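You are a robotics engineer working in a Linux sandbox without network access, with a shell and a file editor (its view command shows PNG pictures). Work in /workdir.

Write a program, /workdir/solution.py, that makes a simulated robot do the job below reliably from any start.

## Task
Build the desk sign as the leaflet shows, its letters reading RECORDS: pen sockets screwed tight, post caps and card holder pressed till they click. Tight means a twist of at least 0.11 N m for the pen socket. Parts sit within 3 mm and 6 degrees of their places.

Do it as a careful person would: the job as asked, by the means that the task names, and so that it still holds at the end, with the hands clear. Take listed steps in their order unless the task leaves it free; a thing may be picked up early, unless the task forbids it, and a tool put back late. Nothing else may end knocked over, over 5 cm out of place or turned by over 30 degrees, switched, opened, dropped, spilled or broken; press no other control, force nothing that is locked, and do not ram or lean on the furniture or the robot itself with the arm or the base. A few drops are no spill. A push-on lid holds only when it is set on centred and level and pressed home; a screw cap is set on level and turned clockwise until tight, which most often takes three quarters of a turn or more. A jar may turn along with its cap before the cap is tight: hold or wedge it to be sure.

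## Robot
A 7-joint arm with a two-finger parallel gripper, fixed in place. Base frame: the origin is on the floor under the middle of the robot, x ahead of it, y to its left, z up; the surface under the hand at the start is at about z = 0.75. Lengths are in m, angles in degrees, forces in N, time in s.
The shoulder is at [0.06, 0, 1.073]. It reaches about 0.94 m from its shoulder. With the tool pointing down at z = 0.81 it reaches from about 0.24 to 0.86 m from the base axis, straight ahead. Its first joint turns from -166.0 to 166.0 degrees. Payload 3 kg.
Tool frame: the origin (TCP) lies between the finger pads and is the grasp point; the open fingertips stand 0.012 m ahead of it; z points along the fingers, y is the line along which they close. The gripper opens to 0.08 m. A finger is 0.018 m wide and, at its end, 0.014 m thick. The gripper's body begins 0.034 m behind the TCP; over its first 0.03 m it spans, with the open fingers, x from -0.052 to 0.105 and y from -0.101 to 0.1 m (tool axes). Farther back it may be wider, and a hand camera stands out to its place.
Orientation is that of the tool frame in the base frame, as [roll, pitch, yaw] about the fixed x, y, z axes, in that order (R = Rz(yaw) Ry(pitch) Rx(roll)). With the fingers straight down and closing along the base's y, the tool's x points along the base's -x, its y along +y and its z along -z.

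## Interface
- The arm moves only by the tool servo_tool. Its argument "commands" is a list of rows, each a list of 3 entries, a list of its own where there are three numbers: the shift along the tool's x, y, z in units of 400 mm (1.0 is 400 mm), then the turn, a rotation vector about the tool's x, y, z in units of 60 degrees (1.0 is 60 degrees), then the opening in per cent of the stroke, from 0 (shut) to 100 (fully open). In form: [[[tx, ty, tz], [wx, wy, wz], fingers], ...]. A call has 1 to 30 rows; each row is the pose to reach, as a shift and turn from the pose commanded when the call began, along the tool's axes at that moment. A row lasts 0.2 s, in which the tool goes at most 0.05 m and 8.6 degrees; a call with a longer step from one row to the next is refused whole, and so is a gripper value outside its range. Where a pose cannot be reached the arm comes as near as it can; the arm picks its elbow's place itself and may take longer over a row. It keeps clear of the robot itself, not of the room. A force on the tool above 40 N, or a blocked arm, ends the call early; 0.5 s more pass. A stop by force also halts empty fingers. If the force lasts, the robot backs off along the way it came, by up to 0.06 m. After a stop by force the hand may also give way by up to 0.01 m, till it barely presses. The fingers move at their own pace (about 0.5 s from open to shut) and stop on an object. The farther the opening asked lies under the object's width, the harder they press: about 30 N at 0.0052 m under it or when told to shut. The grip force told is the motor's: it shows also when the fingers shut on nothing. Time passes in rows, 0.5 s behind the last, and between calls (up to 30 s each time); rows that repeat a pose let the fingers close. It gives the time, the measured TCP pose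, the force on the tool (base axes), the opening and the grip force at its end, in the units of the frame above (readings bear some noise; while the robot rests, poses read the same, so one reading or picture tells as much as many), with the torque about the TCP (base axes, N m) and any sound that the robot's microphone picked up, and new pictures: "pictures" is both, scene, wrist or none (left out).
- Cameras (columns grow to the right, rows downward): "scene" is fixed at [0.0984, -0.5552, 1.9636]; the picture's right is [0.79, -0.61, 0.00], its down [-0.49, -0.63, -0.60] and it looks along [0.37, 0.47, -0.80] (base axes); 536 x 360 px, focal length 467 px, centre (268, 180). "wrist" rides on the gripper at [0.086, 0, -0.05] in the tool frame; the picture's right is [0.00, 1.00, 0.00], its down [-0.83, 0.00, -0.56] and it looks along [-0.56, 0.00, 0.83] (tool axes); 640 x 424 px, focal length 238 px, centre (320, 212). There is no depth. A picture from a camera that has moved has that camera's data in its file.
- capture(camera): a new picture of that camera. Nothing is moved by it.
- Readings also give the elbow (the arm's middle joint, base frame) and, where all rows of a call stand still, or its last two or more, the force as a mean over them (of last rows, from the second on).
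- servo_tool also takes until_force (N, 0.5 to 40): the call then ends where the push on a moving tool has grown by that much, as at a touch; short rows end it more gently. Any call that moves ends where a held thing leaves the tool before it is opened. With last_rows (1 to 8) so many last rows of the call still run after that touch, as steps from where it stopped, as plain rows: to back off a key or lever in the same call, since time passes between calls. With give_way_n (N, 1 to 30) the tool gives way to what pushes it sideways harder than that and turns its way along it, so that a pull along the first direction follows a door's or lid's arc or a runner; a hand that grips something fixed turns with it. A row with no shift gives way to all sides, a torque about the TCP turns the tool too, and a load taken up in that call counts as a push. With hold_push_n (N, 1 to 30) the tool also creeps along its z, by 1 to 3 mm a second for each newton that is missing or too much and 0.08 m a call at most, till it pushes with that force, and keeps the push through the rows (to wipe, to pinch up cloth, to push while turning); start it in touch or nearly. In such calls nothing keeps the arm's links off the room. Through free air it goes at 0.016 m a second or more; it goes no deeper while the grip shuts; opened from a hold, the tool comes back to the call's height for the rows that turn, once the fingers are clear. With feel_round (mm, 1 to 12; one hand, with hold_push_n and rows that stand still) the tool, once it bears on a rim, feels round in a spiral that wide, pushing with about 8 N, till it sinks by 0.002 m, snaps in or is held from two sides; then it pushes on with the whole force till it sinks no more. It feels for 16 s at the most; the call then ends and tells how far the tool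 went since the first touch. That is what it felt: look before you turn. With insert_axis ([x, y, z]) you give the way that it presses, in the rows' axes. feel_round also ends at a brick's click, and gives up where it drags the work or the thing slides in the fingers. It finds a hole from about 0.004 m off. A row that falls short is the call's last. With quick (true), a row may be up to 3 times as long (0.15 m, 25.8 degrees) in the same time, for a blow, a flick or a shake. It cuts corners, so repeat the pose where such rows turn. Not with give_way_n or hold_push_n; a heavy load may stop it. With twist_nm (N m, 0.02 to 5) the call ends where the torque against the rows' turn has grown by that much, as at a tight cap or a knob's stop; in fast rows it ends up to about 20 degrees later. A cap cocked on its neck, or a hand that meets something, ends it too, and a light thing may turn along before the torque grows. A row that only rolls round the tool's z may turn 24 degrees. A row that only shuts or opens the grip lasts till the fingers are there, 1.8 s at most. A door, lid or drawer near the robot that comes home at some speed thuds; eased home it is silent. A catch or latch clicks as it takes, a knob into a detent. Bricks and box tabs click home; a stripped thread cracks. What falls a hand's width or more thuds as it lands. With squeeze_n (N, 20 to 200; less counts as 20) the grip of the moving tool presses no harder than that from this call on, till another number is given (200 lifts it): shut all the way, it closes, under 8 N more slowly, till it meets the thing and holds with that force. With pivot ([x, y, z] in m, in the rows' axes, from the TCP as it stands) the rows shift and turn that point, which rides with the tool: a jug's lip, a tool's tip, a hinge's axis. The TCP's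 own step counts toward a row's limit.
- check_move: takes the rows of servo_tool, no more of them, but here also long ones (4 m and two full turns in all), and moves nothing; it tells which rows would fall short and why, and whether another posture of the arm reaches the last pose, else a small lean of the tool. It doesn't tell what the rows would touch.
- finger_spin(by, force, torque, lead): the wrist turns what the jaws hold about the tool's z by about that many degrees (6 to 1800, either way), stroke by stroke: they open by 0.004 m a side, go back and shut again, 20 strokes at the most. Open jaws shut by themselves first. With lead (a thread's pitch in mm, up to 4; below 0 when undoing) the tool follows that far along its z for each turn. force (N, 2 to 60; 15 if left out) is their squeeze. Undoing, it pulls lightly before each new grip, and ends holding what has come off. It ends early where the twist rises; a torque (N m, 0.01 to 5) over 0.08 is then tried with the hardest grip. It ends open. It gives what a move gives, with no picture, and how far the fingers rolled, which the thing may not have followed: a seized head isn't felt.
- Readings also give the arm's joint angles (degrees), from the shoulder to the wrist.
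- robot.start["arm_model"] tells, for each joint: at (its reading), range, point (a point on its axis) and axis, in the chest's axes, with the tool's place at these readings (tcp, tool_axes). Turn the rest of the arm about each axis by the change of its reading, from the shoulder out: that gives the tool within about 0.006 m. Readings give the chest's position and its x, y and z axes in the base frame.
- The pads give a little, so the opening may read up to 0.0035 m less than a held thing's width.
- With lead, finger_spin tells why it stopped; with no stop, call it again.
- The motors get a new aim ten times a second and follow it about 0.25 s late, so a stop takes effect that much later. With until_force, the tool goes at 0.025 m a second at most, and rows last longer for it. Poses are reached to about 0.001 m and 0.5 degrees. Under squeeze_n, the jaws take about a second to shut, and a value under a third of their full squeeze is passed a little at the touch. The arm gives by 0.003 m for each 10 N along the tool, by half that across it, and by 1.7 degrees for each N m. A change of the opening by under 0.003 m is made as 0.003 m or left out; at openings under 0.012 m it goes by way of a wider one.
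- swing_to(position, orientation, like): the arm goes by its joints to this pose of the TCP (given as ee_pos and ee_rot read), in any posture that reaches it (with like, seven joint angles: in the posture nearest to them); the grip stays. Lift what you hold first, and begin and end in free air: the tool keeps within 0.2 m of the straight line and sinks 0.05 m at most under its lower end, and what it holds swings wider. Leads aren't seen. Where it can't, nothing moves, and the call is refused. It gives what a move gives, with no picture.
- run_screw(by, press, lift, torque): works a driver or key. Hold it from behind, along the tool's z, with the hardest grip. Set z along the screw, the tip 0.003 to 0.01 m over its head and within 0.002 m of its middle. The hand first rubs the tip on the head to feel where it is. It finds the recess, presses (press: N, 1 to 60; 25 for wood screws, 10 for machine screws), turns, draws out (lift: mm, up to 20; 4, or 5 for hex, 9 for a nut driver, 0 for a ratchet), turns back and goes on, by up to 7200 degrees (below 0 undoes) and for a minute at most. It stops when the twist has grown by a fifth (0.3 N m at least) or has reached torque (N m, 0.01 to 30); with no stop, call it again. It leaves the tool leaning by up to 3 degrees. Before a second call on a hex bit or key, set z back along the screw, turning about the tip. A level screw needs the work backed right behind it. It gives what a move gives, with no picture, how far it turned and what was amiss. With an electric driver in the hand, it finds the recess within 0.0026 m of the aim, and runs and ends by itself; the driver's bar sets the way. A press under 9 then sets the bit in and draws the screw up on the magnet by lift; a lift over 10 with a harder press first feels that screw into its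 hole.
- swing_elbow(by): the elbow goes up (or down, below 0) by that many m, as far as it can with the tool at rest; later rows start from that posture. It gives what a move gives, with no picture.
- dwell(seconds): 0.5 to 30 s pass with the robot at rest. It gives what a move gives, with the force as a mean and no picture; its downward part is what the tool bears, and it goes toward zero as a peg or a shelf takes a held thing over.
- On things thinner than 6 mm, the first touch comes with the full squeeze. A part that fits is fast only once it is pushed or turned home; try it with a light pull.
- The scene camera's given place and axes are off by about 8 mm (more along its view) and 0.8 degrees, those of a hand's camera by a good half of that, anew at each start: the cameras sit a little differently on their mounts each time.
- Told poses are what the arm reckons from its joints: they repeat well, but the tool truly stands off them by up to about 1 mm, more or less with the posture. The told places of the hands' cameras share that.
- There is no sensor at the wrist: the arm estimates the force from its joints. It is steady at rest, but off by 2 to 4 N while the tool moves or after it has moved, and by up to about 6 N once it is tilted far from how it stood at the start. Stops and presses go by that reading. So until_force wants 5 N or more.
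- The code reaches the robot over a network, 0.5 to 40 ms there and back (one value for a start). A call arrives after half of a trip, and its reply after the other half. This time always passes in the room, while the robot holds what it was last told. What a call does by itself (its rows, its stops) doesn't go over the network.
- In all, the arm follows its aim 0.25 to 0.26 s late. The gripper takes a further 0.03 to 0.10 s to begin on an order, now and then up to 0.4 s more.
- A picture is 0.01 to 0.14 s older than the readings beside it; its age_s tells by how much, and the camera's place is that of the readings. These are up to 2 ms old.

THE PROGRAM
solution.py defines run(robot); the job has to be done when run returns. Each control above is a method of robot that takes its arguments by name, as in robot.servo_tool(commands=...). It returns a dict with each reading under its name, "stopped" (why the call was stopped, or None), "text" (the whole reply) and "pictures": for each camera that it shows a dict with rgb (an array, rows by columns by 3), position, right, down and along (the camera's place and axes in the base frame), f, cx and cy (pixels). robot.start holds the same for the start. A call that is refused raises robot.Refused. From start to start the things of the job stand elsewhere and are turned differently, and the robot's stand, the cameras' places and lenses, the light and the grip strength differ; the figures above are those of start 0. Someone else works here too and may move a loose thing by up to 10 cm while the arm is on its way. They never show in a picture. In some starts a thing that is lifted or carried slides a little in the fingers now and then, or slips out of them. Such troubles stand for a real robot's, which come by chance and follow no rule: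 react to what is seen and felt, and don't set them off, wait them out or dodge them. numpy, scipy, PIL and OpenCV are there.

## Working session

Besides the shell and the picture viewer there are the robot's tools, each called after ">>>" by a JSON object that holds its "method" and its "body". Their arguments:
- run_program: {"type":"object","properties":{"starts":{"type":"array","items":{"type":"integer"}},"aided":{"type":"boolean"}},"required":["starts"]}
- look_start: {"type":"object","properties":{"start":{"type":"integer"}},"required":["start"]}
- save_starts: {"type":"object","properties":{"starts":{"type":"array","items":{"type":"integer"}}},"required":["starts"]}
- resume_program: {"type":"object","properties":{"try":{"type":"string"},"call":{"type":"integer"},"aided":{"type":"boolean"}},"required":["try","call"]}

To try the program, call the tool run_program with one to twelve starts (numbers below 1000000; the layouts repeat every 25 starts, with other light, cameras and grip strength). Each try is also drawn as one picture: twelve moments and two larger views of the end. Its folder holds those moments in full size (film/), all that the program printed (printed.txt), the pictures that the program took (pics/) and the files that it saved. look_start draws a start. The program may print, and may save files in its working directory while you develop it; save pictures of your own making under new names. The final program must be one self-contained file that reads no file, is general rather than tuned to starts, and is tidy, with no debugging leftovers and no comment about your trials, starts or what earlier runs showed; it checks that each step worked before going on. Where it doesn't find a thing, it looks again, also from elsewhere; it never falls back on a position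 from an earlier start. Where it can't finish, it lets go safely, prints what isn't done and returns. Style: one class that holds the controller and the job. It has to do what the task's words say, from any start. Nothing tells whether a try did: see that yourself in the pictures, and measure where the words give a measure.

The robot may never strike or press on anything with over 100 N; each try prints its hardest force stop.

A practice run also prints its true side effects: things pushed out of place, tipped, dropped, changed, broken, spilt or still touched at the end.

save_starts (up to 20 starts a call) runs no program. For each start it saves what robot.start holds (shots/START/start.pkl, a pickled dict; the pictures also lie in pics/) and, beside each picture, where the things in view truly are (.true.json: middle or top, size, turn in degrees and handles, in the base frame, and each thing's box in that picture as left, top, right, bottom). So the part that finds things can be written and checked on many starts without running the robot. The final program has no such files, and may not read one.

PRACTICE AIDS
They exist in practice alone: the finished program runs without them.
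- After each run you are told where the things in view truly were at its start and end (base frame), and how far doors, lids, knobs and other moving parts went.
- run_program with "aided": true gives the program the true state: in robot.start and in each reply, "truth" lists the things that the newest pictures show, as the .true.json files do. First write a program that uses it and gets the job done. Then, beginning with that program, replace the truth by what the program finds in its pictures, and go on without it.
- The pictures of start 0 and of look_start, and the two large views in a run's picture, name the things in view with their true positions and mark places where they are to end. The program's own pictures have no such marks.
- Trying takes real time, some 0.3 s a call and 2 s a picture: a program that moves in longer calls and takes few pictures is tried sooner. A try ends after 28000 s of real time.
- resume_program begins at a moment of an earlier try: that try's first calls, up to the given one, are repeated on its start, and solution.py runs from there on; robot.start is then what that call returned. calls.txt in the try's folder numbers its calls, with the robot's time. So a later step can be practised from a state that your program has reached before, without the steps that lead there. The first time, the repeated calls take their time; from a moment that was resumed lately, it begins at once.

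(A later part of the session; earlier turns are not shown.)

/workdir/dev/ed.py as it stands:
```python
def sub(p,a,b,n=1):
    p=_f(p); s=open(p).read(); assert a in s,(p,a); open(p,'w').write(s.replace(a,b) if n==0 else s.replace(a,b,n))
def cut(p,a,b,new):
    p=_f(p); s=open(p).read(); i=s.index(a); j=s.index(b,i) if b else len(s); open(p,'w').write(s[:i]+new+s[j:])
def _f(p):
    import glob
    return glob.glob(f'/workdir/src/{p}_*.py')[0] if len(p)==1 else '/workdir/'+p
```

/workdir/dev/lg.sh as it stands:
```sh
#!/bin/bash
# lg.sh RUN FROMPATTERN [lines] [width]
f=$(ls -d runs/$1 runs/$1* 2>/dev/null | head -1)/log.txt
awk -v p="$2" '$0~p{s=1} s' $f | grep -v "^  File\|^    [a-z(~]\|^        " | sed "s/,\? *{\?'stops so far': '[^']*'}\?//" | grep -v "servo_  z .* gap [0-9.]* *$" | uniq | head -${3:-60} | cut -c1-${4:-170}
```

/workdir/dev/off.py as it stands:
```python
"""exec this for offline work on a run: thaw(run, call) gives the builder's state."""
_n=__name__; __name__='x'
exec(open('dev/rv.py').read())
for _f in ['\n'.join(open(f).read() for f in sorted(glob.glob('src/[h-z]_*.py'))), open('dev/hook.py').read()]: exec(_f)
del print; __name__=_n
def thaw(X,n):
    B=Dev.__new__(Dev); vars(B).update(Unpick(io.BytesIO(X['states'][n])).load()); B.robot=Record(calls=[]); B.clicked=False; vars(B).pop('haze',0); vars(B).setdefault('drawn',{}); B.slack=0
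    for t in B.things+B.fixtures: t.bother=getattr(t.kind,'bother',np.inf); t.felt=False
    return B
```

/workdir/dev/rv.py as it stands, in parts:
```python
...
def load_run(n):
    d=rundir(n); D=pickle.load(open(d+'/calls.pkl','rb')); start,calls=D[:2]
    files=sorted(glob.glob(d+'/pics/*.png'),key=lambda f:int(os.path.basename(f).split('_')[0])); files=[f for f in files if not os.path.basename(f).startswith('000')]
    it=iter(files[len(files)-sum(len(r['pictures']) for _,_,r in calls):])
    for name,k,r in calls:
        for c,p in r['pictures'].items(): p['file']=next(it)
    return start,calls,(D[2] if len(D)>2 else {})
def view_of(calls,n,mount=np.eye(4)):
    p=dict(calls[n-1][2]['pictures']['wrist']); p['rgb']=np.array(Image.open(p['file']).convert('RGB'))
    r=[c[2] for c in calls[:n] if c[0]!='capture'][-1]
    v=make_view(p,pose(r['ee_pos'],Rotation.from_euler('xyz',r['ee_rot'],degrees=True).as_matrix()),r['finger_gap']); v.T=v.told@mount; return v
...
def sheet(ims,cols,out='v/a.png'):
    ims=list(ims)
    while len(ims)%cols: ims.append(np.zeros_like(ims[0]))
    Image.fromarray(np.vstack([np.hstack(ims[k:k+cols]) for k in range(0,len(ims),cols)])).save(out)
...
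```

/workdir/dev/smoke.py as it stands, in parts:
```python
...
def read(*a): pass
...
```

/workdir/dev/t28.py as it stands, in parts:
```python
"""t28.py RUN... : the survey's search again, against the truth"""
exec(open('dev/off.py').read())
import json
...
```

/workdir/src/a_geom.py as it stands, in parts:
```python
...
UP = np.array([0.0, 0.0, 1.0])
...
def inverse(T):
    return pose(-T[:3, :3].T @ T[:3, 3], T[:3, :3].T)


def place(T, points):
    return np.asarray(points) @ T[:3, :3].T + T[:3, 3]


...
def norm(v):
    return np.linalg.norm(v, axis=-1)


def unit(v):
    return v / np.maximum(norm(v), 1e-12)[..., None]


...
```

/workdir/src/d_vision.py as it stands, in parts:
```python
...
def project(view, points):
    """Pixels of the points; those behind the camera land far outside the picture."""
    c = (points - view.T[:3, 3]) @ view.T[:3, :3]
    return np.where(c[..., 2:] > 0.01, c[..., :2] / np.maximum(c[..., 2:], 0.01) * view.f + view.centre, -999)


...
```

>>> {"method": "run_program", "body": {"starts": [47,48,49,51,57,62,64,66,67,68,69,85]}}

```text
start 47: the program ran to its end; ended at 1249 s after 604 calls; force stops 0; side effects: none; picture: runs/027_start47/film.png
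truly, at the start (base frame, m): sign plinth middle [0.591, 0.004, 0.766], turned -93.0 degrees; letter block middle [0.515, 0.365, 0.78], turned -90.0 degrees; letter block middle [0.58, 0.335, 0.78], turned -90.0 degrees; letter block middle [0.432, 0.243, 0.772], turned 13.0 degrees; letter block middle [0.515, 0.425, 0.78], turned -90.0 degrees; letter block middle [0.58, 0.275, 0.78], turned -90.0 degrees; letter block middle [0.58, 0.395, 0.78], turned -90.0 degrees; letter block middle [0.371, 0.282, 0.772], turned -36.0 degrees; grooved post middle [0.648, 0.43, 0.802], turned -90.0 degrees; grooved post middle [0.648, 0.375, 0.802], turned -90.0 degrees; name plate middle [0.7, 0.335, 0.788], turned -90.0 degrees; red desk pen middle [0.684, -0.413, 0.834], turned -90.0 degrees; blue desk pen middle [0.685, -0.353, 0.834], turned -90.0 degrees; clip pot middle [0.528, -0.36, 0.781], turned 83.0 degrees; card pack middle [0.685, -0.25, 0.794], turned -90.0 degrees; violet inkpot middle [0.524, -0.214, 0.791], turned 164.0 degrees
truly, at the end (base frame, m): sign plinth middle [0.59, 0.003, 0.766], turned -93.0 degrees; letter block middle [0.529, -0.035, 0.786], turned -92.0 degrees; letter block middle [0.534, 0.086, 0.786], turned -93.0 degrees; letter block middle [0.532, 0.045, 0.786], turned -92.0 degrees; letter block middle [0.531, 0.005, 0.786], turned -93.0 degrees; letter block middle [0.536, 0.126, 0.786], turned -93.0 degrees; letter block middle [0.527, -0.074, 0.786], turned -93.0 degrees; letter block middle [0.525, -0.115, 0.786], turned -93.0 degrees; grooved post middle [0.644, -0.09, 0.802], turned 87.0 degrees; grooved post middle [0.652, 0.09, 0.802], turned -93.0 degrees; name plate middle [0.648, 0.0, 0.804], turned -92.0 degrees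; red desk pen middle [0.582, -0.071, 0.854], turned -122.0 degrees; blue desk pen middle [0.58, -0.123, 0.854], turned 87.0 degrees; clip pot middle [0.59, 0.13, 0.783], turned -40.0 degrees; card pack middle [0.587, 0.055, 0.804], turned -93.0 degrees; violet inkpot middle [0.584, -0.017, 0.793], turned 87.0 degrees
the sign is built; calls 604 cpu 84

start 48: the program ran to its end; ended at 3054 s after 1728 calls; force stops 0; side effects: none; picture: runs/027_start48/film.png
truly, at the start (base frame, m): sign plinth middle [0.35, -0.477, 0.766], turned -135.0 degrees; letter block middle [0.552, -0.177, 0.78], turned -135.0 degrees; letter block middle [0.467, -0.262, 0.78], turned -135.0 degrees; letter block middle [0.685, -0.367, 0.772], turned -114.0 degrees; letter block middle [0.534, -0.286, 0.78], turned -135.0 degrees; letter block middle [0.619, -0.201, 0.78], turned -135.0 degrees; letter block middle [0.377, -0.149, 0.772], turned -167.0 degrees; grooved post middle [0.692, -0.225, 0.802], turned -135.0 degrees; grooved post middle [0.653, -0.264, 0.802], turned -135.0 degrees; name plate middle [0.661, -0.329, 0.788], turned -135.0 degrees; red desk pen middle [0.121, -0.847, 0.834], turned -135.0 degrees; blue desk pen middle [0.164, -0.804, 0.834], turned -135.0 degrees; clip pot middle [-0.041, -0.66, 0.768], turned -135.0 degrees; card pack middle [0.237, -0.732, 0.794], turned -135.0 degrees; violet inkpot middle [0.112, -0.636, 0.791], turned 159.0 degrees; post cap middle [0.604, -0.249, 0.771], turned -65.0 degrees
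truly, at the end (base frame, m): sign plinth middle [0.348, -0.477, 0.766], turned -135.0 degrees; letter block middle [0.551, -0.177, 0.78], turned -135.0 degrees; letter block middle [0.753, -0.299, 0.772], turned 167.0 degrees; letter block middle [0.467, -0.262, 0.78], turned -135.0 degrees; letter block middle [0.685, -0.367, 0.772], turned -114.0 degrees; letter block middle [0.391, -0.35, 0.786], turned -135.0 degrees; letter block middle [0.619, -0.201, 0.78], turned -135.0 degrees; letter block middle [0.377, -0.149, 0.772], turned -167.0 degrees; grooved post middle [0.452, -0.454, 0.802], turned -135.0 degrees; grooved post middle [0.325, -0.581, 0.802], turned 45.0 degrees; name plate middle [0.389, -0.518, 0.804], turned -135.0 degrees; red desk pen middle [0.123, -0.85, 0.834], turned -135.0 degrees; blue desk pen middle [0.163, -0.81, 0.834], turned -135.0 degrees; clip pot middle [0.432, -0.383, 0.783], turned -28.0 degrees; card pack middle [0.381, -0.436, 0.804], turned -135.0 degrees; violet inkpot middle [0.33, -0.487, 0.793], turned -136.0 degrees
the letter is not where it was; no letter reads E; no letter reads E; no letter reads E; not done: letter E, letter C, letter O, letter R, letter D, letter S, red pen, blue pen; calls 1728 cpu 406

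start 49: the program ran to its end; ended at 565 s after 180 calls; force stops 0; side effects: none; picture: runs/027_start49/film.png
truly, at the start (base frame, m): sign plinth middle [0.456, -0.442, 0.766], turned -135.0 degrees; letter block middle [0.658, -0.141, 0.78], turned -135.0 degrees; letter block middle [0.808, -0.335, 0.758], turned 21.0 degrees; letter block middle [0.573, -0.226, 0.78], turned -135.0 degrees; letter block middle [0.7, -0.099, 0.78], turned -135.0 degrees; letter block middle [0.763, -0.354, 0.772], turned 123.0 degrees; letter block middle [0.725, -0.166, 0.78], turned -135.0 degrees; letter block middle [0.615, -0.184, 0.78], turned -135.0 degrees; grooved post middle [0.798, -0.189, 0.802], turned -135.0 degrees; grooved post middle [0.759, -0.228, 0.802], turned -135.0 degrees; name plate middle [0.767, -0.293, 0.788], turned -135.0 degrees; red desk pen middle [0.227, -0.811, 0.834], turned -135.0 degrees; blue desk pen middle [0.27, -0.769, 0.834], turned -135.0 degrees; clip pot middle [0.117, -0.696, 0.781], turned -135.0 degrees; card pack middle [0.343, -0.696, 0.794], turned -135.0 degrees; violet inkpot middle [0.182, -0.593, 0.791], turned -38.0 degrees
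truly, at the end (base frame, m): sign plinth middle [0.455, -0.442, 0.766], turned -135.0 degrees; letter block middle [0.658, -0.141, 0.78], turned -135.0 degrees; letter block middle [0.808, -0.335, 0.758], turned 21.0 degrees; letter block middle [0.573, -0.226, 0.78], turned -135.0 degrees; letter block middle [0.7, -0.099, 0.78], turned -135.0 degrees; letter block middle [0.763, -0.354, 0.772], turned 123.0 degrees; letter block middle [0.725, -0.166, 0.78], turned -135.0 degrees; letter block middle [0.615, -0.184, 0.78], turned -135.0 degrees; grooved post middle [0.798, -0.189, 0.802], turned -135.0 degrees; grooved post middle [0.759, -0.228, 0.802], turned -135.0 degrees; name plate middle [0.767, -0.293, 0.788], turned -135.0 degrees; red desk pen middle [0.228, -0.812, 0.834], turned -134.0 degrees; blue desk pen middle [0.271, -0.769, 0.834], turned -134.0 degrees; clip pot middle [0.115, -0.693, 0.781], turned -134.0 degrees; card pack middle [0.341, -0.69, 0.794], turned -134.0 degrees; violet inkpot middle [0.179, -0.589, 0.791], turned -37.0 degrees
the arm has no clear way there; the arm fell short; the arm has no clear way there; the arm fell short; not done: pen socket, post, post, name plate, post cap, post cap, card holder, inkpot, clip po; calls 180 cpu 209

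start 51: the program ran to its end; ended at 1837 s after 701 calls; force stops 0; side effects: none; picture: runs/027_start51/film.png
truly, at the start (base frame, m): sign plinth middle [0.585, 0.01, 0.766], turned -90.0 degrees; letter block middle [0.759, 0.263, 0.763], turned 0.0 degrees; letter block middle [0.58, 0.335, 0.78], turned -90.0 degrees; letter block middle [0.426, 0.234, 0.772], turned 160.0 degrees; letter block middle [0.515, 0.425, 0.78], turned -90.0 degrees; letter block middle [0.58, 0.275, 0.78], turned -90.0 degrees; letter block middle [0.741, 0.355, 0.772], turned -154.0 degrees; letter block middle [0.515, 0.305, 0.78], turned -90.0 degrees; grooved post middle [0.648, 0.43, 0.802], turned -90.0 degrees; grooved post middle [0.648, 0.375, 0.802], turned -90.0 degrees; name plate middle [0.7, 0.335, 0.788], turned -90.0 degrees; red desk pen middle [0.684, -0.413, 0.834], turned -90.0 degrees; blue desk pen middle [0.685, -0.353, 0.834], turned -90.0 degrees; clip pot middle [0.514, -0.189, 0.781], turned -147.0 degrees; card pack middle [0.685, -0.25, 0.794], turned -90.0 degrees; violet inkpot middle [0.563, -0.347, 0.791], turned -48.0 degrees
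truly, at the end (base frame, m): sign plinth middle [0.583, 0.01, 0.766], turned -91.0 degrees; letter block middle [0.759, 0.263, 0.763], turned 0.0 degrees; letter block middle [0.58, 0.335, 0.78], turned -90.0 degrees; letter block middle [0.426, 0.234, 0.772], turned 160.0 degrees; letter block middle [0.515, 0.425, 0.78], turned -90.0 degrees; letter block middle [0.58, 0.275, 0.78], turned -90.0 degrees; letter block middle [0.741, 0.355, 0.772], turned -154.0 degrees; letter block middle [0.515, 0.305, 0.78], turned -90.0 degrees; grooved post middle [0.64, -0.081, 0.802], turned 87.0 degrees; grooved post middle [0.642, 0.099, 0.802], turned -91.0 degrees; name plate middle [0.364, 0.427, 0.78], turned -90.0 degrees; red desk pen middle [0.597, -0.42, 0.834], turned -88.0 degrees; blue desk pen middle [0.595, -0.361, 0.834], turned -89.0 degrees; clip pot middle [0.415, -0.199, 0.781], turned -146.0 degrees; card pack middle [0.587, -0.255, 0.794], turned -88.0 degrees; violet inkpot middle [0.466, -0.355, 0.791], turned -48.0 degrees
the name plate does not go in; the name plate cannot be put down so; the name plate does not go in; the name plate cannot be put down so; not done: name plate, post cap, post cap, card holder, inkpot, clip pot, card pack, letter R, ; calls 701 cpu 86

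start 57: the program ran to its end; ended at 1201 s after 624 calls; force stops 0; side effects: none; picture: runs/027_start57/film.png
truly, at the start (base frame, m): sign plinth middle [0.585, 0.01, 0.766], turned -90.0 degrees; letter block middle [0.515, 0.365, 0.78], turned -90.0 degrees; letter block middle [0.58, 0.335, 0.78], turned -90.0 degrees; letter block middle [0.444, 0.287, 0.772], turned 11.0 degrees; letter block middle [0.515, 0.425, 0.78], turned -90.0 degrees; letter block middle [0.58, 0.275, 0.78], turned -90.0 degrees; letter block middle [0.58, 0.395, 0.78], turned -90.0 degrees; letter block middle [0.515, 0.305, 0.78], turned -90.0 degrees; grooved post middle [0.648, 0.43, 0.802], turned -90.0 degrees; grooved post middle [0.648, 0.375, 0.802], turned -90.0 degrees; name plate middle [0.7, 0.335, 0.788], turned -90.0 degrees; red desk pen middle [0.684, -0.413, 0.834], turned -90.0 degrees; blue desk pen middle [0.685, -0.353, 0.834], turned -90.0 degrees; clip pot middle [0.587, -0.41, 0.781], turned -51.0 degrees; card pack middle [0.685, -0.25, 0.794], turned -90.0 degrees; violet inkpot middle [0.542, -0.314, 0.791], turned 106.0 degrees
truly, at the end (base frame, m): sign plinth middle [0.583, 0.008, 0.766], turned -91.0 degrees; letter block middle [0.524, 0.129, 0.786], turned -91.0 degrees; letter block middle [0.524, 0.089, 0.786], turned -91.0 degrees; letter block middle [0.523, 0.049, 0.786], turned -91.0 degrees; letter block middle [0.523, 0.009, 0.786], turned -91.0 degrees; letter block middle [0.523, -0.031, 0.786], turned -90.0 degrees; letter block middle [0.523, -0.071, 0.786], turned -91.0 degrees; letter block middle [0.521, -0.111, 0.786], turned -91.0 degrees; grooved post middle [0.641, 0.098, 0.802], turned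 -91.0 degrees; grooved post middle [0.64, -0.082, 0.802], turned 89.0 degrees; name plate middle [0.641, 0.007, 0.804], turned -90.0 degrees; red desk pen middle [0.576, -0.068, 0.854], turned -90.0 degrees; blue desk pen middle [0.575, -0.126, 0.854], turned 75.0 degrees; clip pot middle [0.578, 0.135, 0.783], turned -67.0 degrees; card pack middle [0.578, 0.06, 0.804], turned -91.0 degrees; violet inkpot middle [0.577, -0.011, 0.793], turned 89.0 degrees
the post cap slipped out; the sign is built; calls 624 cpu 102

start 62: the program ran to its end; ended at 556 s after 202 calls; force stops 2, the hardest at 40 N; side effects: none; picture: runs/027_start62/film.png
truly, at the start (base frame, m): sign plinth middle [0.685, -0.04, 0.766], turned -90.0 degrees; letter block middle [0.615, 0.315, 0.78], turned -90.0 degrees; letter block middle [0.68, 0.285, 0.78], turned -90.0 degrees; letter block middle [0.512, 0.195, 0.772], turned -127.0 degrees; letter block middle [0.615, 0.375, 0.78], turned -90.0 degrees; letter block middle [0.68, 0.225, 0.78], turned -90.0 degrees; letter block middle [0.68, 0.345, 0.78], turned -90.0 degrees; letter block middle [0.615, 0.255, 0.78], turned -90.0 degrees; grooved post middle [0.748, 0.38, 0.802], turned -90.0 degrees; grooved post middle [0.748, 0.325, 0.802], turned -90.0 degrees; name plate middle [0.8, 0.285, 0.788], turned -90.0 degrees; red desk pen middle [0.778, -0.455, 0.834], turned -86.0 degrees; blue desk pen middle [0.774, -0.395, 0.834], turned -86.0 degrees; clip pot middle [0.649, -0.267, 0.781], turned 25.0 degrees; card pack middle [0.767, -0.292, 0.794], turned -86.0 degrees; violet inkpot middle [0.607, -0.403, 0.791], turned -158.0 degrees
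truly, at the end (base frame, m): sign plinth middle [0.684, -0.04, 0.766], turned -90.0 degrees; letter block middle [0.615, 0.315, 0.78], turned -90.0 degrees; letter block middle [0.68, 0.285, 0.78], turned -90.0 degrees; letter block middle [0.512, 0.195, 0.772], turned -127.0 degrees; letter block middle [0.615, 0.375, 0.78], turned -90.0 degrees; letter block middle [0.68, 0.225, 0.78], turned -90.0 degrees; letter block middle [0.68, 0.345, 0.78], turned -90.0 degrees; letter block middle [0.615, 0.255, 0.78], turned -90.0 degrees; grooved post middle [0.748, 0.38, 0.802], turned -90.0 degrees; grooved post middle [0.748, 0.325, 0.802], turned -90.0 degrees; name plate middle [0.8, 0.285, 0.788], turned -90.0 degrees; red desk pen middle [0.715, -0.455, 0.834], turned -78.0 degrees; blue desk pen middle [0.702, -0.392, 0.834], turned -78.0 degrees; clip pot middle [0.558, -0.284, 0.781], turned 33.0 degrees; card pack middle [0.676, -0.292, 0.794], turned -78.0 degrees; violet inkpot middle [0.535, -0.425, 0.791], turned -150.0 degrees
there is no room to take the pen socket; there is no room to take the pen socket; there is no room to take the pen socket; there is no room to take the pen socket; not done: pen socket, post, post, name plate, post cap, post cap, card holder, inkpot, clip po; calls 202 cpu 135

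start 64: the program ran to its end; ended at 1220 s after 604 calls; force stops 0; side effects: none; picture: runs/027_start64/film.png
truly, at the start (base frame, m): sign plinth middle [0.635, 0.01, 0.766], turned -90.0 degrees; letter block middle [0.565, 0.365, 0.78], turned -90.0 degrees; letter block middle [0.63, 0.335, 0.78], turned -90.0 degrees; letter block middle [0.466, 0.235, 0.772], turned 102.0 degrees; letter block middle [0.565, 0.425, 0.78], turned -90.0 degrees; letter block middle [0.63, 0.275, 0.78], turned -90.0 degrees; letter block middle [0.793, 0.42, 0.772], turned -14.0 degrees; letter block middle [0.565, 0.305, 0.78], turned -90.0 degrees; grooved post middle [0.698, 0.43, 0.802], turned -90.0 degrees; grooved post middle [0.698, 0.375, 0.802], turned -90.0 degrees; name plate middle [0.75, 0.335, 0.788], turned -90.0 degrees; red desk pen middle [0.734, -0.413, 0.834], turned -90.0 degrees; blue desk pen middle [0.735, -0.353, 0.834], turned -90.0 degrees; clip pot middle [0.631, -0.275, 0.781], turned -13.0 degrees; card pack middle [0.735, -0.25, 0.794], turned -90.0 degrees; violet inkpot middle [0.567, -0.273, 0.791], turned 67.0 degrees
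truly, at the end (base frame, m): sign plinth middle [0.626, 0.007, 0.766], turned -92.0 degrees; letter block middle [0.565, -0.031, 0.786], turned -92.0 degrees; letter block middle [0.568, 0.089, 0.786], turned -92.0 degrees; letter block middle [0.567, 0.049, 0.786], turned -92.0 degrees; letter block middle [0.566, 0.009, 0.786], turned -92.0 degrees; letter block middle [0.57, 0.129, 0.786], turned -91.0 degrees; letter block middle [0.564, -0.071, 0.786], turned -92.0 degrees; letter block middle [0.562, -0.111, 0.786], turned -92.0 degrees; grooved post middle [0.687, 0.095, 0.802], turned -92.0 degrees; grooved post middle [0.681, -0.084, 0.802], turned 88.0 degrees; name plate middle [0.684, 0.005, 0.804], turned -92.0 degrees; red desk pen middle [0.619, -0.067, 0.854], turned -136.0 degrees; blue desk pen middle [0.613, -0.125, 0.854], turned 74.0 degrees; clip pot middle [0.624, 0.133, 0.783], turned 121.0 degrees; card pack middle [0.622, 0.059, 0.804], turned -92.0 degrees; violet inkpot middle [0.62, -0.012, 0.793], turned 88.0 degrees
the sign is built; calls 604 cpu 68

start 66: the program ran to its end; ended at 1783 s after 957 calls; force stops 0; side effects: none; picture: runs/027_start66/film.png
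truly, at the start (base frame, m): sign plinth middle [0.595, -0.042, 0.766], turned -94.0 degrees; letter block middle [0.742, 0.372, 0.772], turned 66.0 degrees; letter block middle [0.58, 0.285, 0.78], turned -90.0 degrees; letter block middle [0.359, 0.188, 0.772], turned 73.0 degrees; letter block middle [0.739, 0.254, 0.772], turned 21.0 degrees; letter block middle [0.58, 0.225, 0.78], turned -90.0 degrees; letter block middle [0.58, 0.345, 0.78], turned -90.0 degrees; letter block middle [0.431, 0.239, 0.772], turned -71.0 degrees; grooved post middle [0.648, 0.38, 0.802], turned -90.0 degrees; grooved post middle [0.648, 0.325, 0.802], turned -90.0 degrees; name plate middle [0.7, 0.285, 0.788], turned -90.0 degrees; red desk pen middle [0.684, -0.463, 0.834], turned -90.0 degrees; blue desk pen middle [0.685, -0.403, 0.834], turned -90.0 degrees; clip pot middle [0.434, -0.46, 0.768], turned -93.0 degrees; card pack middle [0.685, -0.3, 0.794], turned -90.0 degrees; violet inkpot middle [0.486, -0.258, 0.791], turned 66.0 degrees
truly, at the end (base frame, m): sign plinth middle [0.593, -0.043, 0.766], turned -95.0 degrees; letter block middle [0.742, 0.372, 0.772], turned 66.0 degrees; letter block middle [0.541, 0.042, 0.786], turned -95.0 degrees; letter block middle [0.537, 0.002, 0.786], turned -95.0 degrees; letter block middle [0.534, -0.038, 0.786], turned -95.0 degrees; letter block middle [0.544, 0.081, 0.786], turned -95.0 degrees; letter block middle [0.58, 0.345, 0.78], turned -90.0 degrees; letter block middle [0.431, 0.239, 0.772], turned -71.0 degrees; grooved post middle [0.643, -0.137, 0.802], turned 85.0 degrees; grooved post middle [0.659, 0.041, 0.802], turned -95.0 degrees; name plate middle [0.651, -0.048, 0.804], turned -95.0 degrees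; red desk pen middle [0.684, -0.463, 0.834], turned -90.0 degrees; blue desk pen middle [0.685, -0.403, 0.834], turned -90.0 degrees; clip pot middle [0.598, 0.082, 0.783], turned -94.0 degrees; card pack middle [0.592, 0.01, 0.804], turned -95.0 degrees; violet inkpot middle [0.585, -0.063, 0.793], turned 85.0 degrees
no letter reads R; no letter reads R; no letter reads R; the letter is not where it was; not done: letter R, letter D, letter S, red pen, blue pen; calls 957 cpu 101

start 67: the program ran to its end; ended at 1395 s after 718 calls; force stops 2, the hardest at 42 N; side effects: none; picture: runs/027_start67/film.png
truly, at the start (base frame, m): sign plinth middle [0.635, 0.06, 0.766], turned -90.0 degrees; letter block middle [0.565, 0.415, 0.78], turned -90.0 degrees; letter block middle [0.799, 0.348, 0.772], turned -68.0 degrees; letter block middle [0.441, 0.288, 0.772], turned 156.0 degrees; letter block middle [0.565, 0.475, 0.78], turned -90.0 degrees; letter block middle [0.791, 0.391, 0.772], turned 94.0 degrees; letter block middle [0.63, 0.445, 0.78], turned -90.0 degrees; letter block middle [0.485, 0.306, 0.772], turned 4.0 degrees; grooved post middle [0.698, 0.48, 0.802], turned -90.0 degrees; grooved post middle [0.698, 0.425, 0.802], turned -90.0 degrees; name plate middle [0.75, 0.385, 0.788], turned -90.0 degrees; red desk pen middle [0.734, -0.363, 0.834], turned -90.0 degrees; blue desk pen middle [0.735, -0.303, 0.834], turned -90.0 degrees; clip pot middle [0.575, -0.36, 0.781], turned -90.0 degrees; card pack middle [0.735, -0.2, 0.794], turned -90.0 degrees; violet inkpot middle [0.623, -0.304, 0.791], turned 177.0 degrees
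truly, at the end (base frame, m): sign plinth middle [0.634, 0.06, 0.766], turned -90.0 degrees; letter block middle [0.575, 0.18, 0.786], turned -90.0 degrees; letter block middle [0.575, 0.141, 0.786], turned -90.0 degrees; letter block middle [0.575, 0.1, 0.786], turned -90.0 degrees; letter block middle [0.575, 0.061, 0.786], turned -90.0 degrees; letter block middle [0.574, 0.02, 0.786], turned -90.0 degrees; letter block middle [0.574, -0.019, 0.786], turned -91.0 degrees; letter block middle [0.574, -0.06, 0.786], turned -91.0 degrees; grooved post middle [0.692, -0.03, 0.802], turned 90.0 degrees; grooved post middle [0.692, 0.15, 0.802], turned -90.0 degrees; name plate middle [0.692, 0.06, 0.804], turned -90.0 degrees; red desk pen middle [0.628, -0.019, 0.854], turned -121.0 degrees; blue desk pen middle [0.626, -0.072, 0.854], turned 74.0 degrees; clip pot middle [0.629, 0.185, 0.783], turned 105.0 degrees; card pack middle [0.629, 0.111, 0.804], turned -90.0 degrees; violet inkpot middle [0.628, 0.04, 0.793], turned 90.0 degrees
the post slipped out; the sign is built; calls 718 cpu 116

start 68: the program ran to its end; ended at 1715 s after 821 calls; force stops 0; side effects: none; picture: runs/027_start68/film.png
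truly, at the start (base frame, m): sign plinth middle [0.635, -0.04, 0.766], turned -90.0 degrees; letter block middle [0.565, 0.315, 0.78], turned -90.0 degrees; letter block middle [0.63, 0.285, 0.78], turned -90.0 degrees; letter block middle [0.565, 0.195, 0.78], turned -90.0 degrees; letter block middle [0.565, 0.375, 0.78], turned -90.0 degrees; letter block middle [0.812, 0.387, 0.758], turned -66.0 degrees; letter block middle [0.63, 0.345, 0.78], turned -90.0 degrees; letter block middle [0.365, 0.191, 0.772], turned 116.0 degrees; grooved post middle [0.698, 0.38, 0.802], turned -90.0 degrees; grooved post middle [0.698, 0.325, 0.802], turned -90.0 degrees; name plate middle [0.75, 0.285, 0.788], turned -90.0 degrees; red desk pen middle [0.734, -0.463, 0.834], turned -90.0 degrees; blue desk pen middle [0.735, -0.403, 0.834], turned -90.0 degrees; clip pot middle [0.535, -0.451, 0.781], turned 78.0 degrees; card pack middle [0.735, -0.3, 0.794], turned -90.0 degrees; violet inkpot middle [0.611, -0.373, 0.791], turned 175.0 degrees
truly, at the end (base frame, m): sign plinth middle [0.636, -0.043, 0.766], turned -90.0 degrees; letter block middle [0.577, 0.077, 0.786], turned -90.0 degrees; letter block middle [0.577, 0.038, 0.786], turned -90.0 degrees; letter block middle [0.577, -0.003, 0.786], turned -90.0 degrees; letter block middle [0.576, -0.042, 0.786], turned -90.0 degrees; letter block middle [0.576, -0.083, 0.786], turned -89.0 degrees; letter block middle [0.576, -0.122, 0.786], turned -90.0 degrees; letter block middle [0.575, -0.163, 0.786], turned -90.0 degrees; grooved post middle [0.694, 0.047, 0.802], turned -90.0 degrees; grooved post middle [0.693, -0.133, 0.802], turned 90.0 degrees; name plate middle [0.694, -0.043, 0.804], turned -90.0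 degrees; red desk pen middle [0.631, -0.117, 0.854], turned 105.0 degrees; blue desk pen middle [0.626, -0.175, 0.854], turned 76.0 degrees; clip pot middle [0.63, 0.083, 0.783], turned -75.0 degrees; card pack middle [0.631, 0.01, 0.804], turned -90.0 degrees; violet inkpot middle [0.63, -0.063, 0.793], turned 90.0 degrees
the fingers did not close on the red pen; the fingers did not close on the red pen; the fingers did not close on the red pen; the fingers did not close on the red pen; the sign is built; calls 821 cpu 182

start 69: the program ran to its end; ended at 1616 s after 662 calls; force stops 0; side effects: none; picture: runs/027_start69/film.png
truly, at the start (base frame, m): sign plinth middle [0.635, -0.09, 0.766], turned -90.0 degrees; letter block middle [0.565, 0.265, 0.78], turned -90.0 degrees; letter block middle [0.63, 0.235, 0.78], turned -90.0 degrees; letter block middle [0.565, 0.145, 0.78], turned -90.0 degrees; letter block middle [0.565, 0.325, 0.78], turned -90.0 degrees; letter block middle [0.798, 0.231, 0.772], turned -172.0 degrees; letter block middle [0.63, 0.295, 0.78], turned -90.0 degrees; letter block middle [0.449, 0.128, 0.772], turned 29.0 degrees; grooved post middle [0.698, 0.33, 0.802], turned -90.0 degrees; grooved post middle [0.698, 0.275, 0.802], turned -90.0 degrees; name plate middle [0.75, 0.235, 0.788], turned -90.0 degrees; red desk pen middle [0.734, -0.513, 0.834], turned -90.0 degrees; blue desk pen middle [0.735, -0.453, 0.834], turned -90.0 degrees; clip pot middle [0.58, -0.429, 0.781], turned -31.0 degrees; card pack middle [0.735, -0.35, 0.794], turned -90.0 degrees; violet inkpot middle [0.498, -0.405, 0.765], turned -33.0 degrees
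truly, at the end (base frame, m): sign plinth middle [0.617, -0.098, 0.766], turned -86.0 degrees; letter block middle [0.565, 0.265, 0.78], turned -90.0 degrees; letter block middle [0.63, 0.235, 0.78], turned -90.0 degrees; letter block middle [0.565, 0.145, 0.78], turned -90.0 degrees; letter block middle [0.565, 0.325, 0.78], turned -90.0 degrees; letter block middle [0.798, 0.231, 0.772], turned -172.0 degrees; letter block middle [0.63, 0.295, 0.78], turned -90.0 degrees; letter block middle [0.449, 0.128, 0.772], turned 29.0 degrees; grooved post middle [0.374, 0.229, 0.759], turned -150.0 degrees; grooved post middle [0.669, -0.004, 0.802], turned -86.0 degrees; name plate middle [0.75, 0.235, 0.788], turned -90.0 degrees; red desk pen middle [0.739, -0.518, 0.834], turned -90.0 degrees; blue desk pen middle [0.73, -0.458, 0.834], turned -90.0 degrees; clip pot middle [0.58, -0.432, 0.781], turned -31.0 degrees; card pack middle [0.735, -0.353, 0.794], turned -90.0 degrees; violet inkpot middle [0.456, -0.21, 0.765], turned 90.0 degrees
the post does not go in; the post slipped out; the post does not go in; the post does not go in; not done: post, name plate, post cap, post cap, card holder, inkpot, clip pot, card pack, lett; calls 662 cpu 482

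start 85: the program ran to its end; ended at 1398 s after 684 calls; force stops 0; side effects: none; picture: runs/027_start85/film.png
truly, at the start (base frame, m): sign plinth middle [0.635, -0.14, 0.766], turned -90.0 degrees; letter block middle [0.565, 0.215, 0.78], turned -90.0 degrees; letter block middle [0.63, 0.185, 0.78], turned -90.0 degrees; letter block middle [0.516, 0.127, 0.772], turned 102.0 degrees; letter block middle [0.789, 0.277, 0.772], turned -133.0 degrees; letter block middle [0.63, 0.125, 0.78], turned -90.0 degrees; letter block middle [0.789, 0.204, 0.772], turned 30.0 degrees; letter block middle [0.368, 0.106, 0.772], turned 65.0 degrees; grooved post middle [0.698, 0.28, 0.802], turned -90.0 degrees; grooved post middle [0.698, 0.225, 0.802], turned -90.0 degrees; name plate middle [0.75, 0.185, 0.788], turned -90.0 degrees; red desk pen middle [0.734, -0.563, 0.834], turned -90.0 degrees; blue desk pen middle [0.735, -0.503, 0.834], turned -90.0 degrees; clip pot middle [0.575, -0.56, 0.781], turned -90.0 degrees; card pack middle [0.735, -0.4, 0.794], turned -90.0 degrees; violet inkpot middle [0.633, -0.551, 0.791], turned -168.0 degrees
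truly, at the end (base frame, m): sign plinth middle [0.633, -0.142, 0.766], turned -90.0 degrees; letter block middle [0.573, -0.182, 0.786], turned -90.0 degrees; letter block middle [0.574, -0.062, 0.786], turned -89.0 degrees; letter block middle [0.574, -0.102, 0.786], turned -90.0 degrees; letter block middle [0.574, -0.142, 0.786], turned -90.0 degrees; letter block middle [0.574, -0.022, 0.786], turned -90.0 degrees; letter block middle [0.574, -0.222, 0.786], turned -90.0 degrees; letter block middle [0.573, -0.262, 0.786], turned -90.0 degrees; grooved post middle [0.691, -0.232, 0.802], turned 90.0 degrees; grooved post middle [0.691, -0.052, 0.802], turned -90.0 degrees; name plate middle [0.691, -0.142, 0.804], turned -90.0 degrees; red desk pen middle [0.627, -0.222, 0.854], turned -135.0 degrees; blue desk pen middle [0.626, -0.276, 0.854], turned 29.0 degrees; clip pot middle [0.628, -0.016, 0.783], turned -15.0 degrees; card pack middle [0.628, -0.09, 0.804], turned 90.0 degrees; violet inkpot middle [0.628, -0.162, 0.793], turned 90.0 degrees
the arm has no clear way there; the arm has no clear way there; the arm has no clear way there; the arm fell short; the sign is built; calls 684 cpu 149
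```

```bash
cd /workdir && ls runs/027_start47 runs/027_start47/film; for d in runs/027_*; do echo "== $d"; grep "^PRINT" $d/log.txt | cut -c7-70 | sort | uniq -c | sort -rn | head -6; done
```

```text
runs/027_start47:
calls.pkl
calls.txt
film
film.png
log.txt
pics
printed.txt
solution.py

runs/027_start47/film:
00_0s.png
01_27s.png
02_50s.png
03_109s.png
04_149s.png
05_189s.png
06_338s.png
07_479s.png
08_613s.png
09_842s.png
10_1041s.png
11_1249s.png
== runs/027_start47
      1 the sign is built
== runs/027_start48
     13 no letter reads E
      2 the letter is not where it was
      1 not done: letter E, letter C, letter O, letter R, letter D, lett
      1 no clip pot is to be seen
== runs/027_start49
     15 the arm has no clear way there
     11 the arm fell short
      1 not done: pen socket, post, post, name plate, post cap, post cap
== runs/027_start51
     15 the name plate does not go in
     15 the name plate cannot be put down so
      1 the pen socket slipped out
      1 not done: name plate, post cap, post cap, card holder, inkpot, c
== runs/027_start57
      1 the sign is built
      1 the post cap slipped out
== runs/027_start62
      4 there is no room to take the pen socket
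      1 the pen socket is not where it was
      1 not done: pen socket, post, post, name plate, post cap, post cap
== runs/027_start64
      1 the sign is built
== runs/027_start66
     14 no letter reads R
      1 the letter is not where it was
      1 the fingers met something at the card pack
      1 not done: letter R, letter D, letter S, red pen, blue pen
== runs/027_start67
      1 the sign is built
      1 the post slipped out
== runs/027_start68
      4 the fingers did not close on the red pen
      1 the sign is built
      1 the red pen does not go in
      1 the post cap is not where it was
== runs/027_start69
      3 the post does not go in
      1 the post slipped out
      1 not done: post, name plate, post cap, post cap, card holder, ink
== runs/027_start85
     13 the arm has no clear way there
      1 the sign is built
      1 the fingers did not close on the red pen
      1 the arm fell short
```

View /workdir/runs/027_start47/film.png

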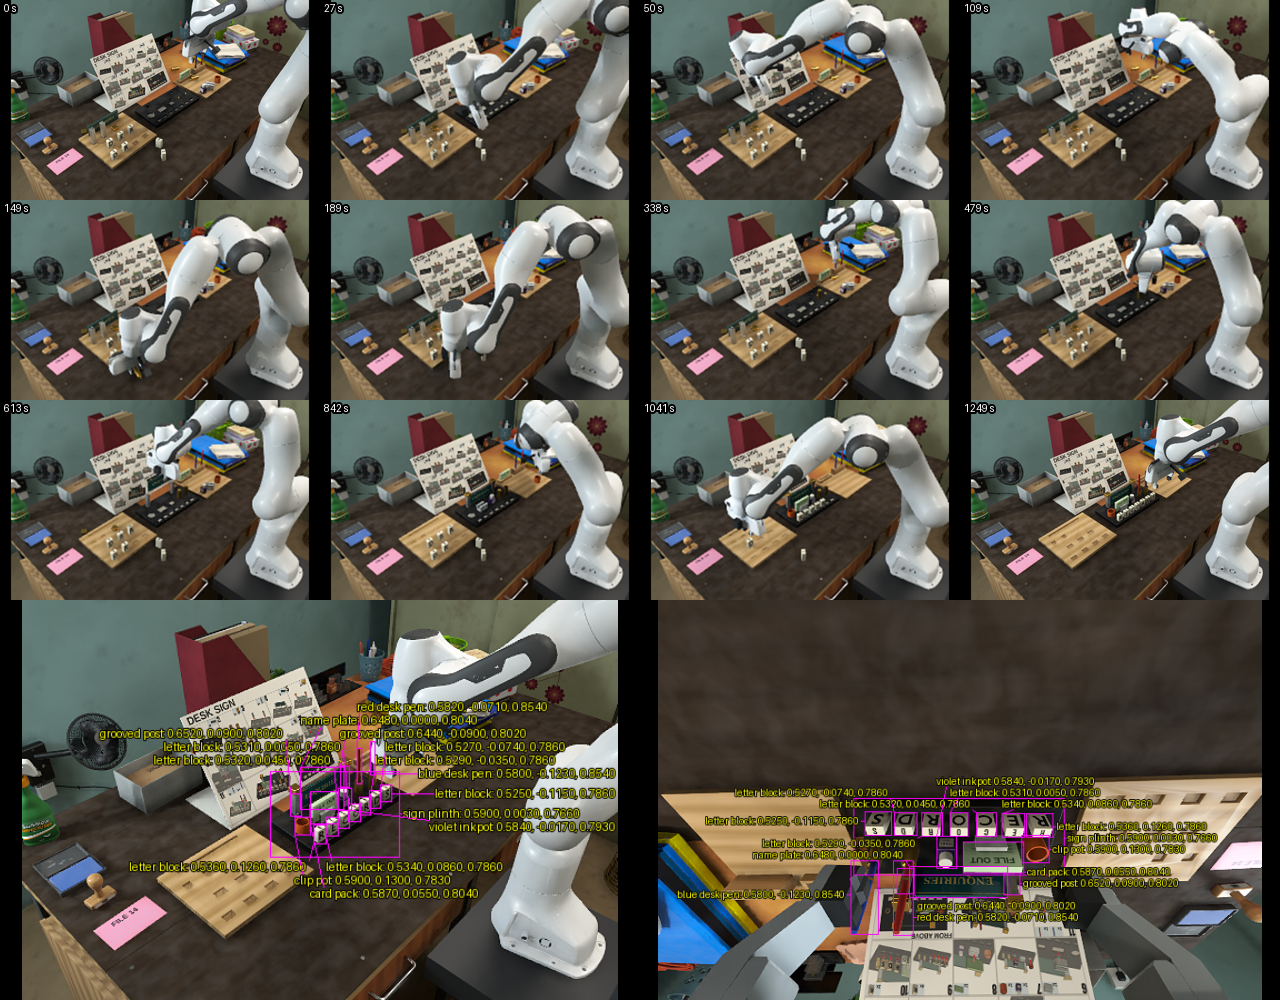

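```bash
cd /workdir && cat > dev/fin.py <<'EOF'
"""fin.py RUN... : the closing look at the sign"""
exec(open('dev/off.py').read())
ims=[]
for r in sys.argv[1:]:
    start,calls,X=load_run(r); P=X['plinth']
    tr=[t for t in X['trace'] if t[1]=='plinth']; n=tr[-1][0]; P=tr[-1][2]
    ns=[k for k in range(n-12,n+1) if calls[k-1][0]=='capture'][-3:]
    v=view_of(calls,ns[1],X['mount'])
    eye=place(inverse(P),v.T[:3,3]); c=np.array([0,0,.05]); z=unit(c-eye); x=unit(np.cross(z,UP)); y=np.cross(z,x)
    u,w=np.meshgrid(np.linspace(-.78,.78,420),np.linspace(-.42,.48,242))
    pts=place(P,eye+.25*(z+u[...,None]*x+w[...,None]*y))
    im=(255*(cv2.remap(v.rgb,project(v,pts).astype(np.float32),None,cv2.INTER_CUBIC)/255)**.7).astype(np.uint8)
    cv2.putText(im,r,(2,12),0,.45,(0,255,255)); ims.append(im)
sheet(ims,3)
EOF
OMP_NUM_THREADS=1 python dev/fin.py 027_start47 027_start57 027_start64 027_start67 027_start68 027_start85
```

```text
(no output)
```

View /workdir/v/a.png

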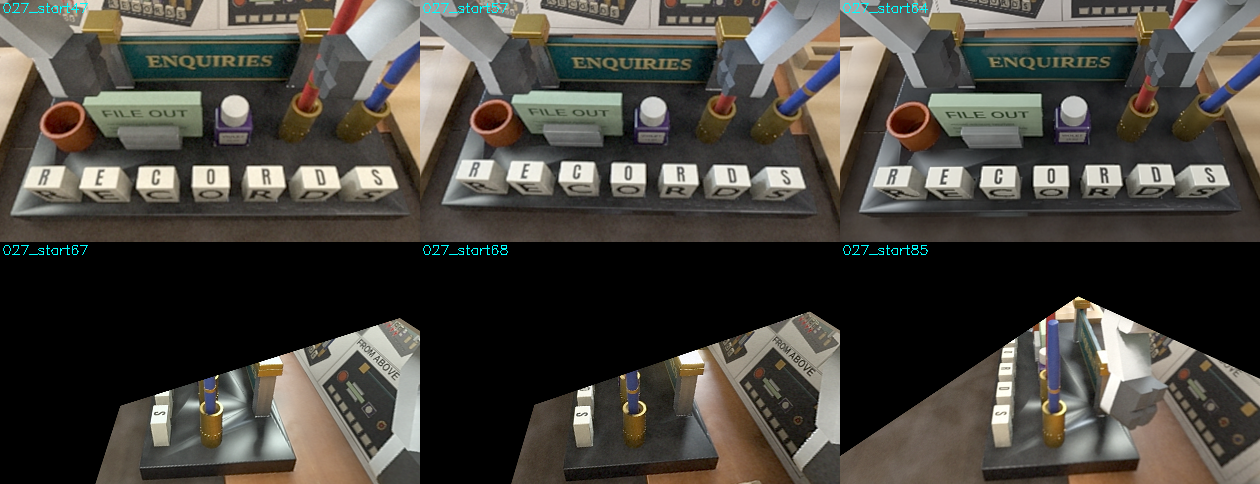

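```bash
cd /workdir && python - <<'EOF'
exec(open('dev/ed.py').read())
cut('dev/fin.py',"    ns=[k for k","    eye=place","""    def eye_of(k): return place(inverse(P),np.array(calls[k-1][2]['pictures']['wrist']['position']))
    ns=[k for k in range(max(n-60,20),len(calls)+1) if 'wrist' in calls[k-1][2]['pictures']]
    v=view_of(calls,min(ns[::-1],key=lambda k:round(norm(eye_of(k)-[0,-.13,.25])/.02)),X['mount'])
""")
EOF
OMP_NUM_THREADS=1 python dev/fin.py 027_start67 027_start68 027_start85; dev/lg.sh 027_start51 "STEP.* 2 post" 75 200
```

```text
STEP #221 2 post  
  TAKE #221 post   (-365.6 63.6 8.0 | 0.0 0.0 -0.5) tool (-365.6 63.6 69.0 | -180.0 0.0 -0.5) open 24 cost 0.1 home cpu 72
   refit #224 post 0.79 (-364.5 64.6 8.0 | 0.0 0.0 -0.3) [1.0 1.1 -0.0 | -0.0 0.0 0.2] [ 3. -0.]
     #226 servo_ until_for=9 z 69.6 F [0.0, -0.1, 0.7] gap 31.5  
   refit #227 post 0.82 (-365.0 64.6 8.0 | 0.0 0.0 -0.8) [-0.4 -0.1 0.0 | 0.0 0.0 -0.4] [ 4.7 -0. ]
  OVER #229
     #232 servo_ until_for=9 z 99.5 F [1.1, 0.1, -0.6] gap 17.9  
   hold #235 0.71 [0.2 -0.2 0.5 | -0.1 1.6 0.0]
   follow #235 plinth 0.67 [0.3 0.0 0.0 | -0.0 0.0 0.0]
   seat [-0.6 0.4 0.0 | 0.0 0.0 -0.0]
     #238 servo_ until_for=7 z 69.6 F [1.4, -1.3, 3.3] gap 17.9  
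   inserted #238 [1.1 -0.3 -0.4 | -0.1 -0.2 -0.1]
   follow #241 plinth 0.70 [0.1 -0.0 0.0 | -0.0 0.0 -0.1]
   refit #241 post 0.78 (-88.3 57.5 8.0 | -0.0 0.0 -1.6) [-0.2 0.1 0.0 | -0.0 0.0 -0.8] [ 7.7 -0. ]
   misfit 0.13
STEP #241 3 post  
  TAKE #241 post   (-420.5 63.7 8.0 | 0.0 0.0 -1.1) tool (-420.5 63.7 69.0 | -180.0 0.0 -1.1) open 24 cost 0.1 home cpu 73
   refit #244 post 0.74 (-419.6 64.8 8.0 | 0.0 0.0 0.5) [0.9 1.0 -0.0 | 0.0 0.0 1.6] [3.8 0. ]
     #246 servo_ until_for=9 z 68.4 F [0.4, 0.1, -1.4] gap 32.0  
   refit #247 post 0.83 (-419.8 64.6 8.0 | 0.0 0.0 0.6) [-0.1 -0.2 0.0 | 0.0 0.0 0.1] [5.1 0. ]
  OVER #249
     #253 servo_ until_for=9 z 98.7 F [-0.2, 0.9, 0.0] gap 17.9  
   hold #254 0.82 [-0.1 0.1 -0.2 | -0.2 0.3 -0.0]
   follow #254 plinth 0.60 [0.4 -0.7 0.0 | -0.0 0.0 0.2]
   seat [0.9 0.2 0.0 | 0.0 -0.0 -0.0]
     #257 servo_ until_for=7 z 68.4 F [-2.1, 0.5, 4.7] gap 17.9  
   inserted #257 [-0.3 0.5 -0.0 | 0.0 -0.0 0.1]
   follow #261 plinth 0.61 [-0.1 0.1 0.0 | -0.0 -0.0 0.0]
   refit #261 post 0.74 (91.2 54.7 8.0 | 0.0 -0.0 177.5) [0.2 0.1 -0.0 | 0.0 -0.0 -1.9] [7.4 0. ]
   misfit 0.31
STEP #261 4 name plate  
  TAKE #261 name plate None (-325.5 115.8 8.0 | 0.0 0.0 -0.0) tool (-304.5 115.8 42.0 | -180.0 0.0 -0.0) open 11 cost 0.3 home cpu 74
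   refit #265 name plate 0.81 (-324.8 116.3 8.0 | 0.0 0.0 -0.1) [0.7 0.5 -0.0 | 0.0 -0.0 -0.1] [0. 0.]
     #267 servo_ until_for=9 z 42.2 F [0.8, 0.1, -0.3] gap 19.1  
   refit #268 name plate 0.73 (-324.4 116.6 8.0 | 0.0 0.0 -0.2) [0.4 0.3 -0.0 | 0.0 0.0 -0.1] [0. 0.]
  OVER #270
     #272 servo_ until_for=9 z 143.9 F [1.0, 0.9, 0.6] gap 5.1  
   hold #273 0.73 [2.3 0.2 5.1 | -0.3 3.8 -0.2]
   follow #273 plinth 0.63 [0.2 0.4 0.0 | -0.0 0.0 -0.3]
   refit #273 post 0.78 (-87.4 57.3 8.0 | -0.0 0.0 -0.9) [0.0 0.0 0.0 | 0.0 0.0 0.0] [ 7.7 -0. ]
   refit #273 post 0.78 (92.0 55.1 8.0 | 0.0 -0.0 179.6) [0.4 0.6 -0.0 | -0.0 0.0 0.5] [ 8.3 -0. ]
   seat [0.2 0.3 -0.0 | 0.0 0.0 0.0]
     #274 servo_ until_for=9 z 148.8 F [0.6, 1.2, -1.9] gap 5.1  
   hold #275 0.62 [-0.1 0.1 -0.5 | -0.0 -0.3 -0.2]
   follow #275 plinth 0.63 [0.1 -0.0 0.0 | -0.0 0.0 0.1]
   refit #275 post 0.78 (-87.4 57.1 8.0 | -0.0 0.0 -0.8) [0.0 0.0 0.0 | 0.0 0.0 0.0] [ 7.7 -0. ]
   refit #275 post 0.80 (92.0 55.1 8.0 | 0.0 -0.0 179.7) [-0.0 -0.2 0.0 | -0.0 0.0 -0.1] [ 9.1 -0.1]
   seat [0.2 0.2 -0.0 | 0.0 0.0 0.0]
     #278 servo_ until_for=7 z 96.4 F [1.0, -0.4, 3.3] gap 5.1  
     #279 servo_ until_for=7 z 88.6 F [-0.3, 0.0, 1.5] gap 5.1 row 8: touch 
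     #280 servo_ hold_push=10 feel_roun=2.5 z 69.3 F [1.4, -0.3, -0.9] gap 5.1 row 3: it sank and bears again, or is held from two sides {'the tool went since the first touch': [-0.0011, -0.0032, -0.0
     #281 servo_ until_for=7 z 69.3 F [0.7, 0.1, 2.4] gap 5.1 row 5: touch 
  OVER #282
     #284 servo_ until_for=9 z 148.0 F [-0.4, 0.7, 1.2] gap 5.1  
   hold #285 0.41 [0.3 -0.1 1.1 | -0.1 -2.1 0.1]
   follow #285 plinth 0.71 [-0.2 -0.2 0.0 | -0.0 0.0 -0.1]
   refit #285 post 0.78 (-87.5 57.1 8.0 | -0.0 0.0 -0.9) [0.0 0.0 0.0 | 0.0 0.0 0.0] [ 7.7 -0. ]
   refit #285 post 0.84 (91.5 54.4 8.0 | 0.0 -0.0 -179.5) [-0.4 -0.3 0.0 | -0.0 -0.0 0.9] [10.  -0.1]
   seat [0.0 0.0 -0.0 | 0.0 0.0 0.0]
     #288 servo_ until_for=7 z 96.9 F [0.4, 0.0, 1.6] gap 5.1  
     #289 servo_ until_for=7 z 93.3 F [-0.2, -0.6, 1.2] gap 5.1 row 5: touch 
     #290 servo_ hold_push=10 feel_roun=4 z 65.9 F [1.0, -0.9, 1.8] gap 5.1 row 3: it sank and bears again, or is held from two sides {'the tool went since the first touch': [-0.0012, -0.0035, -0.0273
     #291 servo_ until_for=7 z 65.9 F [0.8, -0.7, 2.2] gap 5.1 row 3: touch 
  OVER #292
     #294 servo_ until_for=9 z 148.7 F [1.2, 0.1, -0.3] gap 5.1  
   hold #297 0.56 [2.6 0.2 4.8 | 0.2 -2.4 -0.2]
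   follow #297 plinth 0.68 [0.1 0.1 0.0 | -0.0 0.0 0.1]
   refit #297 post 0.78 (-87.4 57.0 8.0 | -0.0 0.0 -0.8) [0.0 0.0 0.0 | 0.0 0.0 0.0] [ 7.7 -0. ]
   refit #297 post 0.78 (91.7 54.7 8.0 | 0.0 -0.0 -178.3) [0.1 0.1 -0.0 | -0.0 -0.0 1.2] [10.8 -0.1]
   seat [0.1 0.1 -0.0 | 0.0 0.0 0.0]
     #298 servo_ until_for=9 z 155.4 F [1.1, 0.0, -0.3] gap 5.1  
   hold #299 0.60 [3.4 -0.2 -6.8 | -0.3 0.4 0.3]
   follow #299 plinth 0.66 [-0.1 -0.2 0.0 | -0.0 0.0 -0.0]
   refit #299 post 0.78 (-87.5 56.8 8.0 | -0.0 0.0 -0.8) [0.0 0.0 0.0 | 0.0 0.0 0.0] [ 7.7 -0. ]
   refit #299 post 0.82 (91.7 54.8 8.0 | 0.0 -0.0 -177.5) [-0.0 0.4 -0.0 | -0.0 0.0 0.8] [11.4 -0.1]
```

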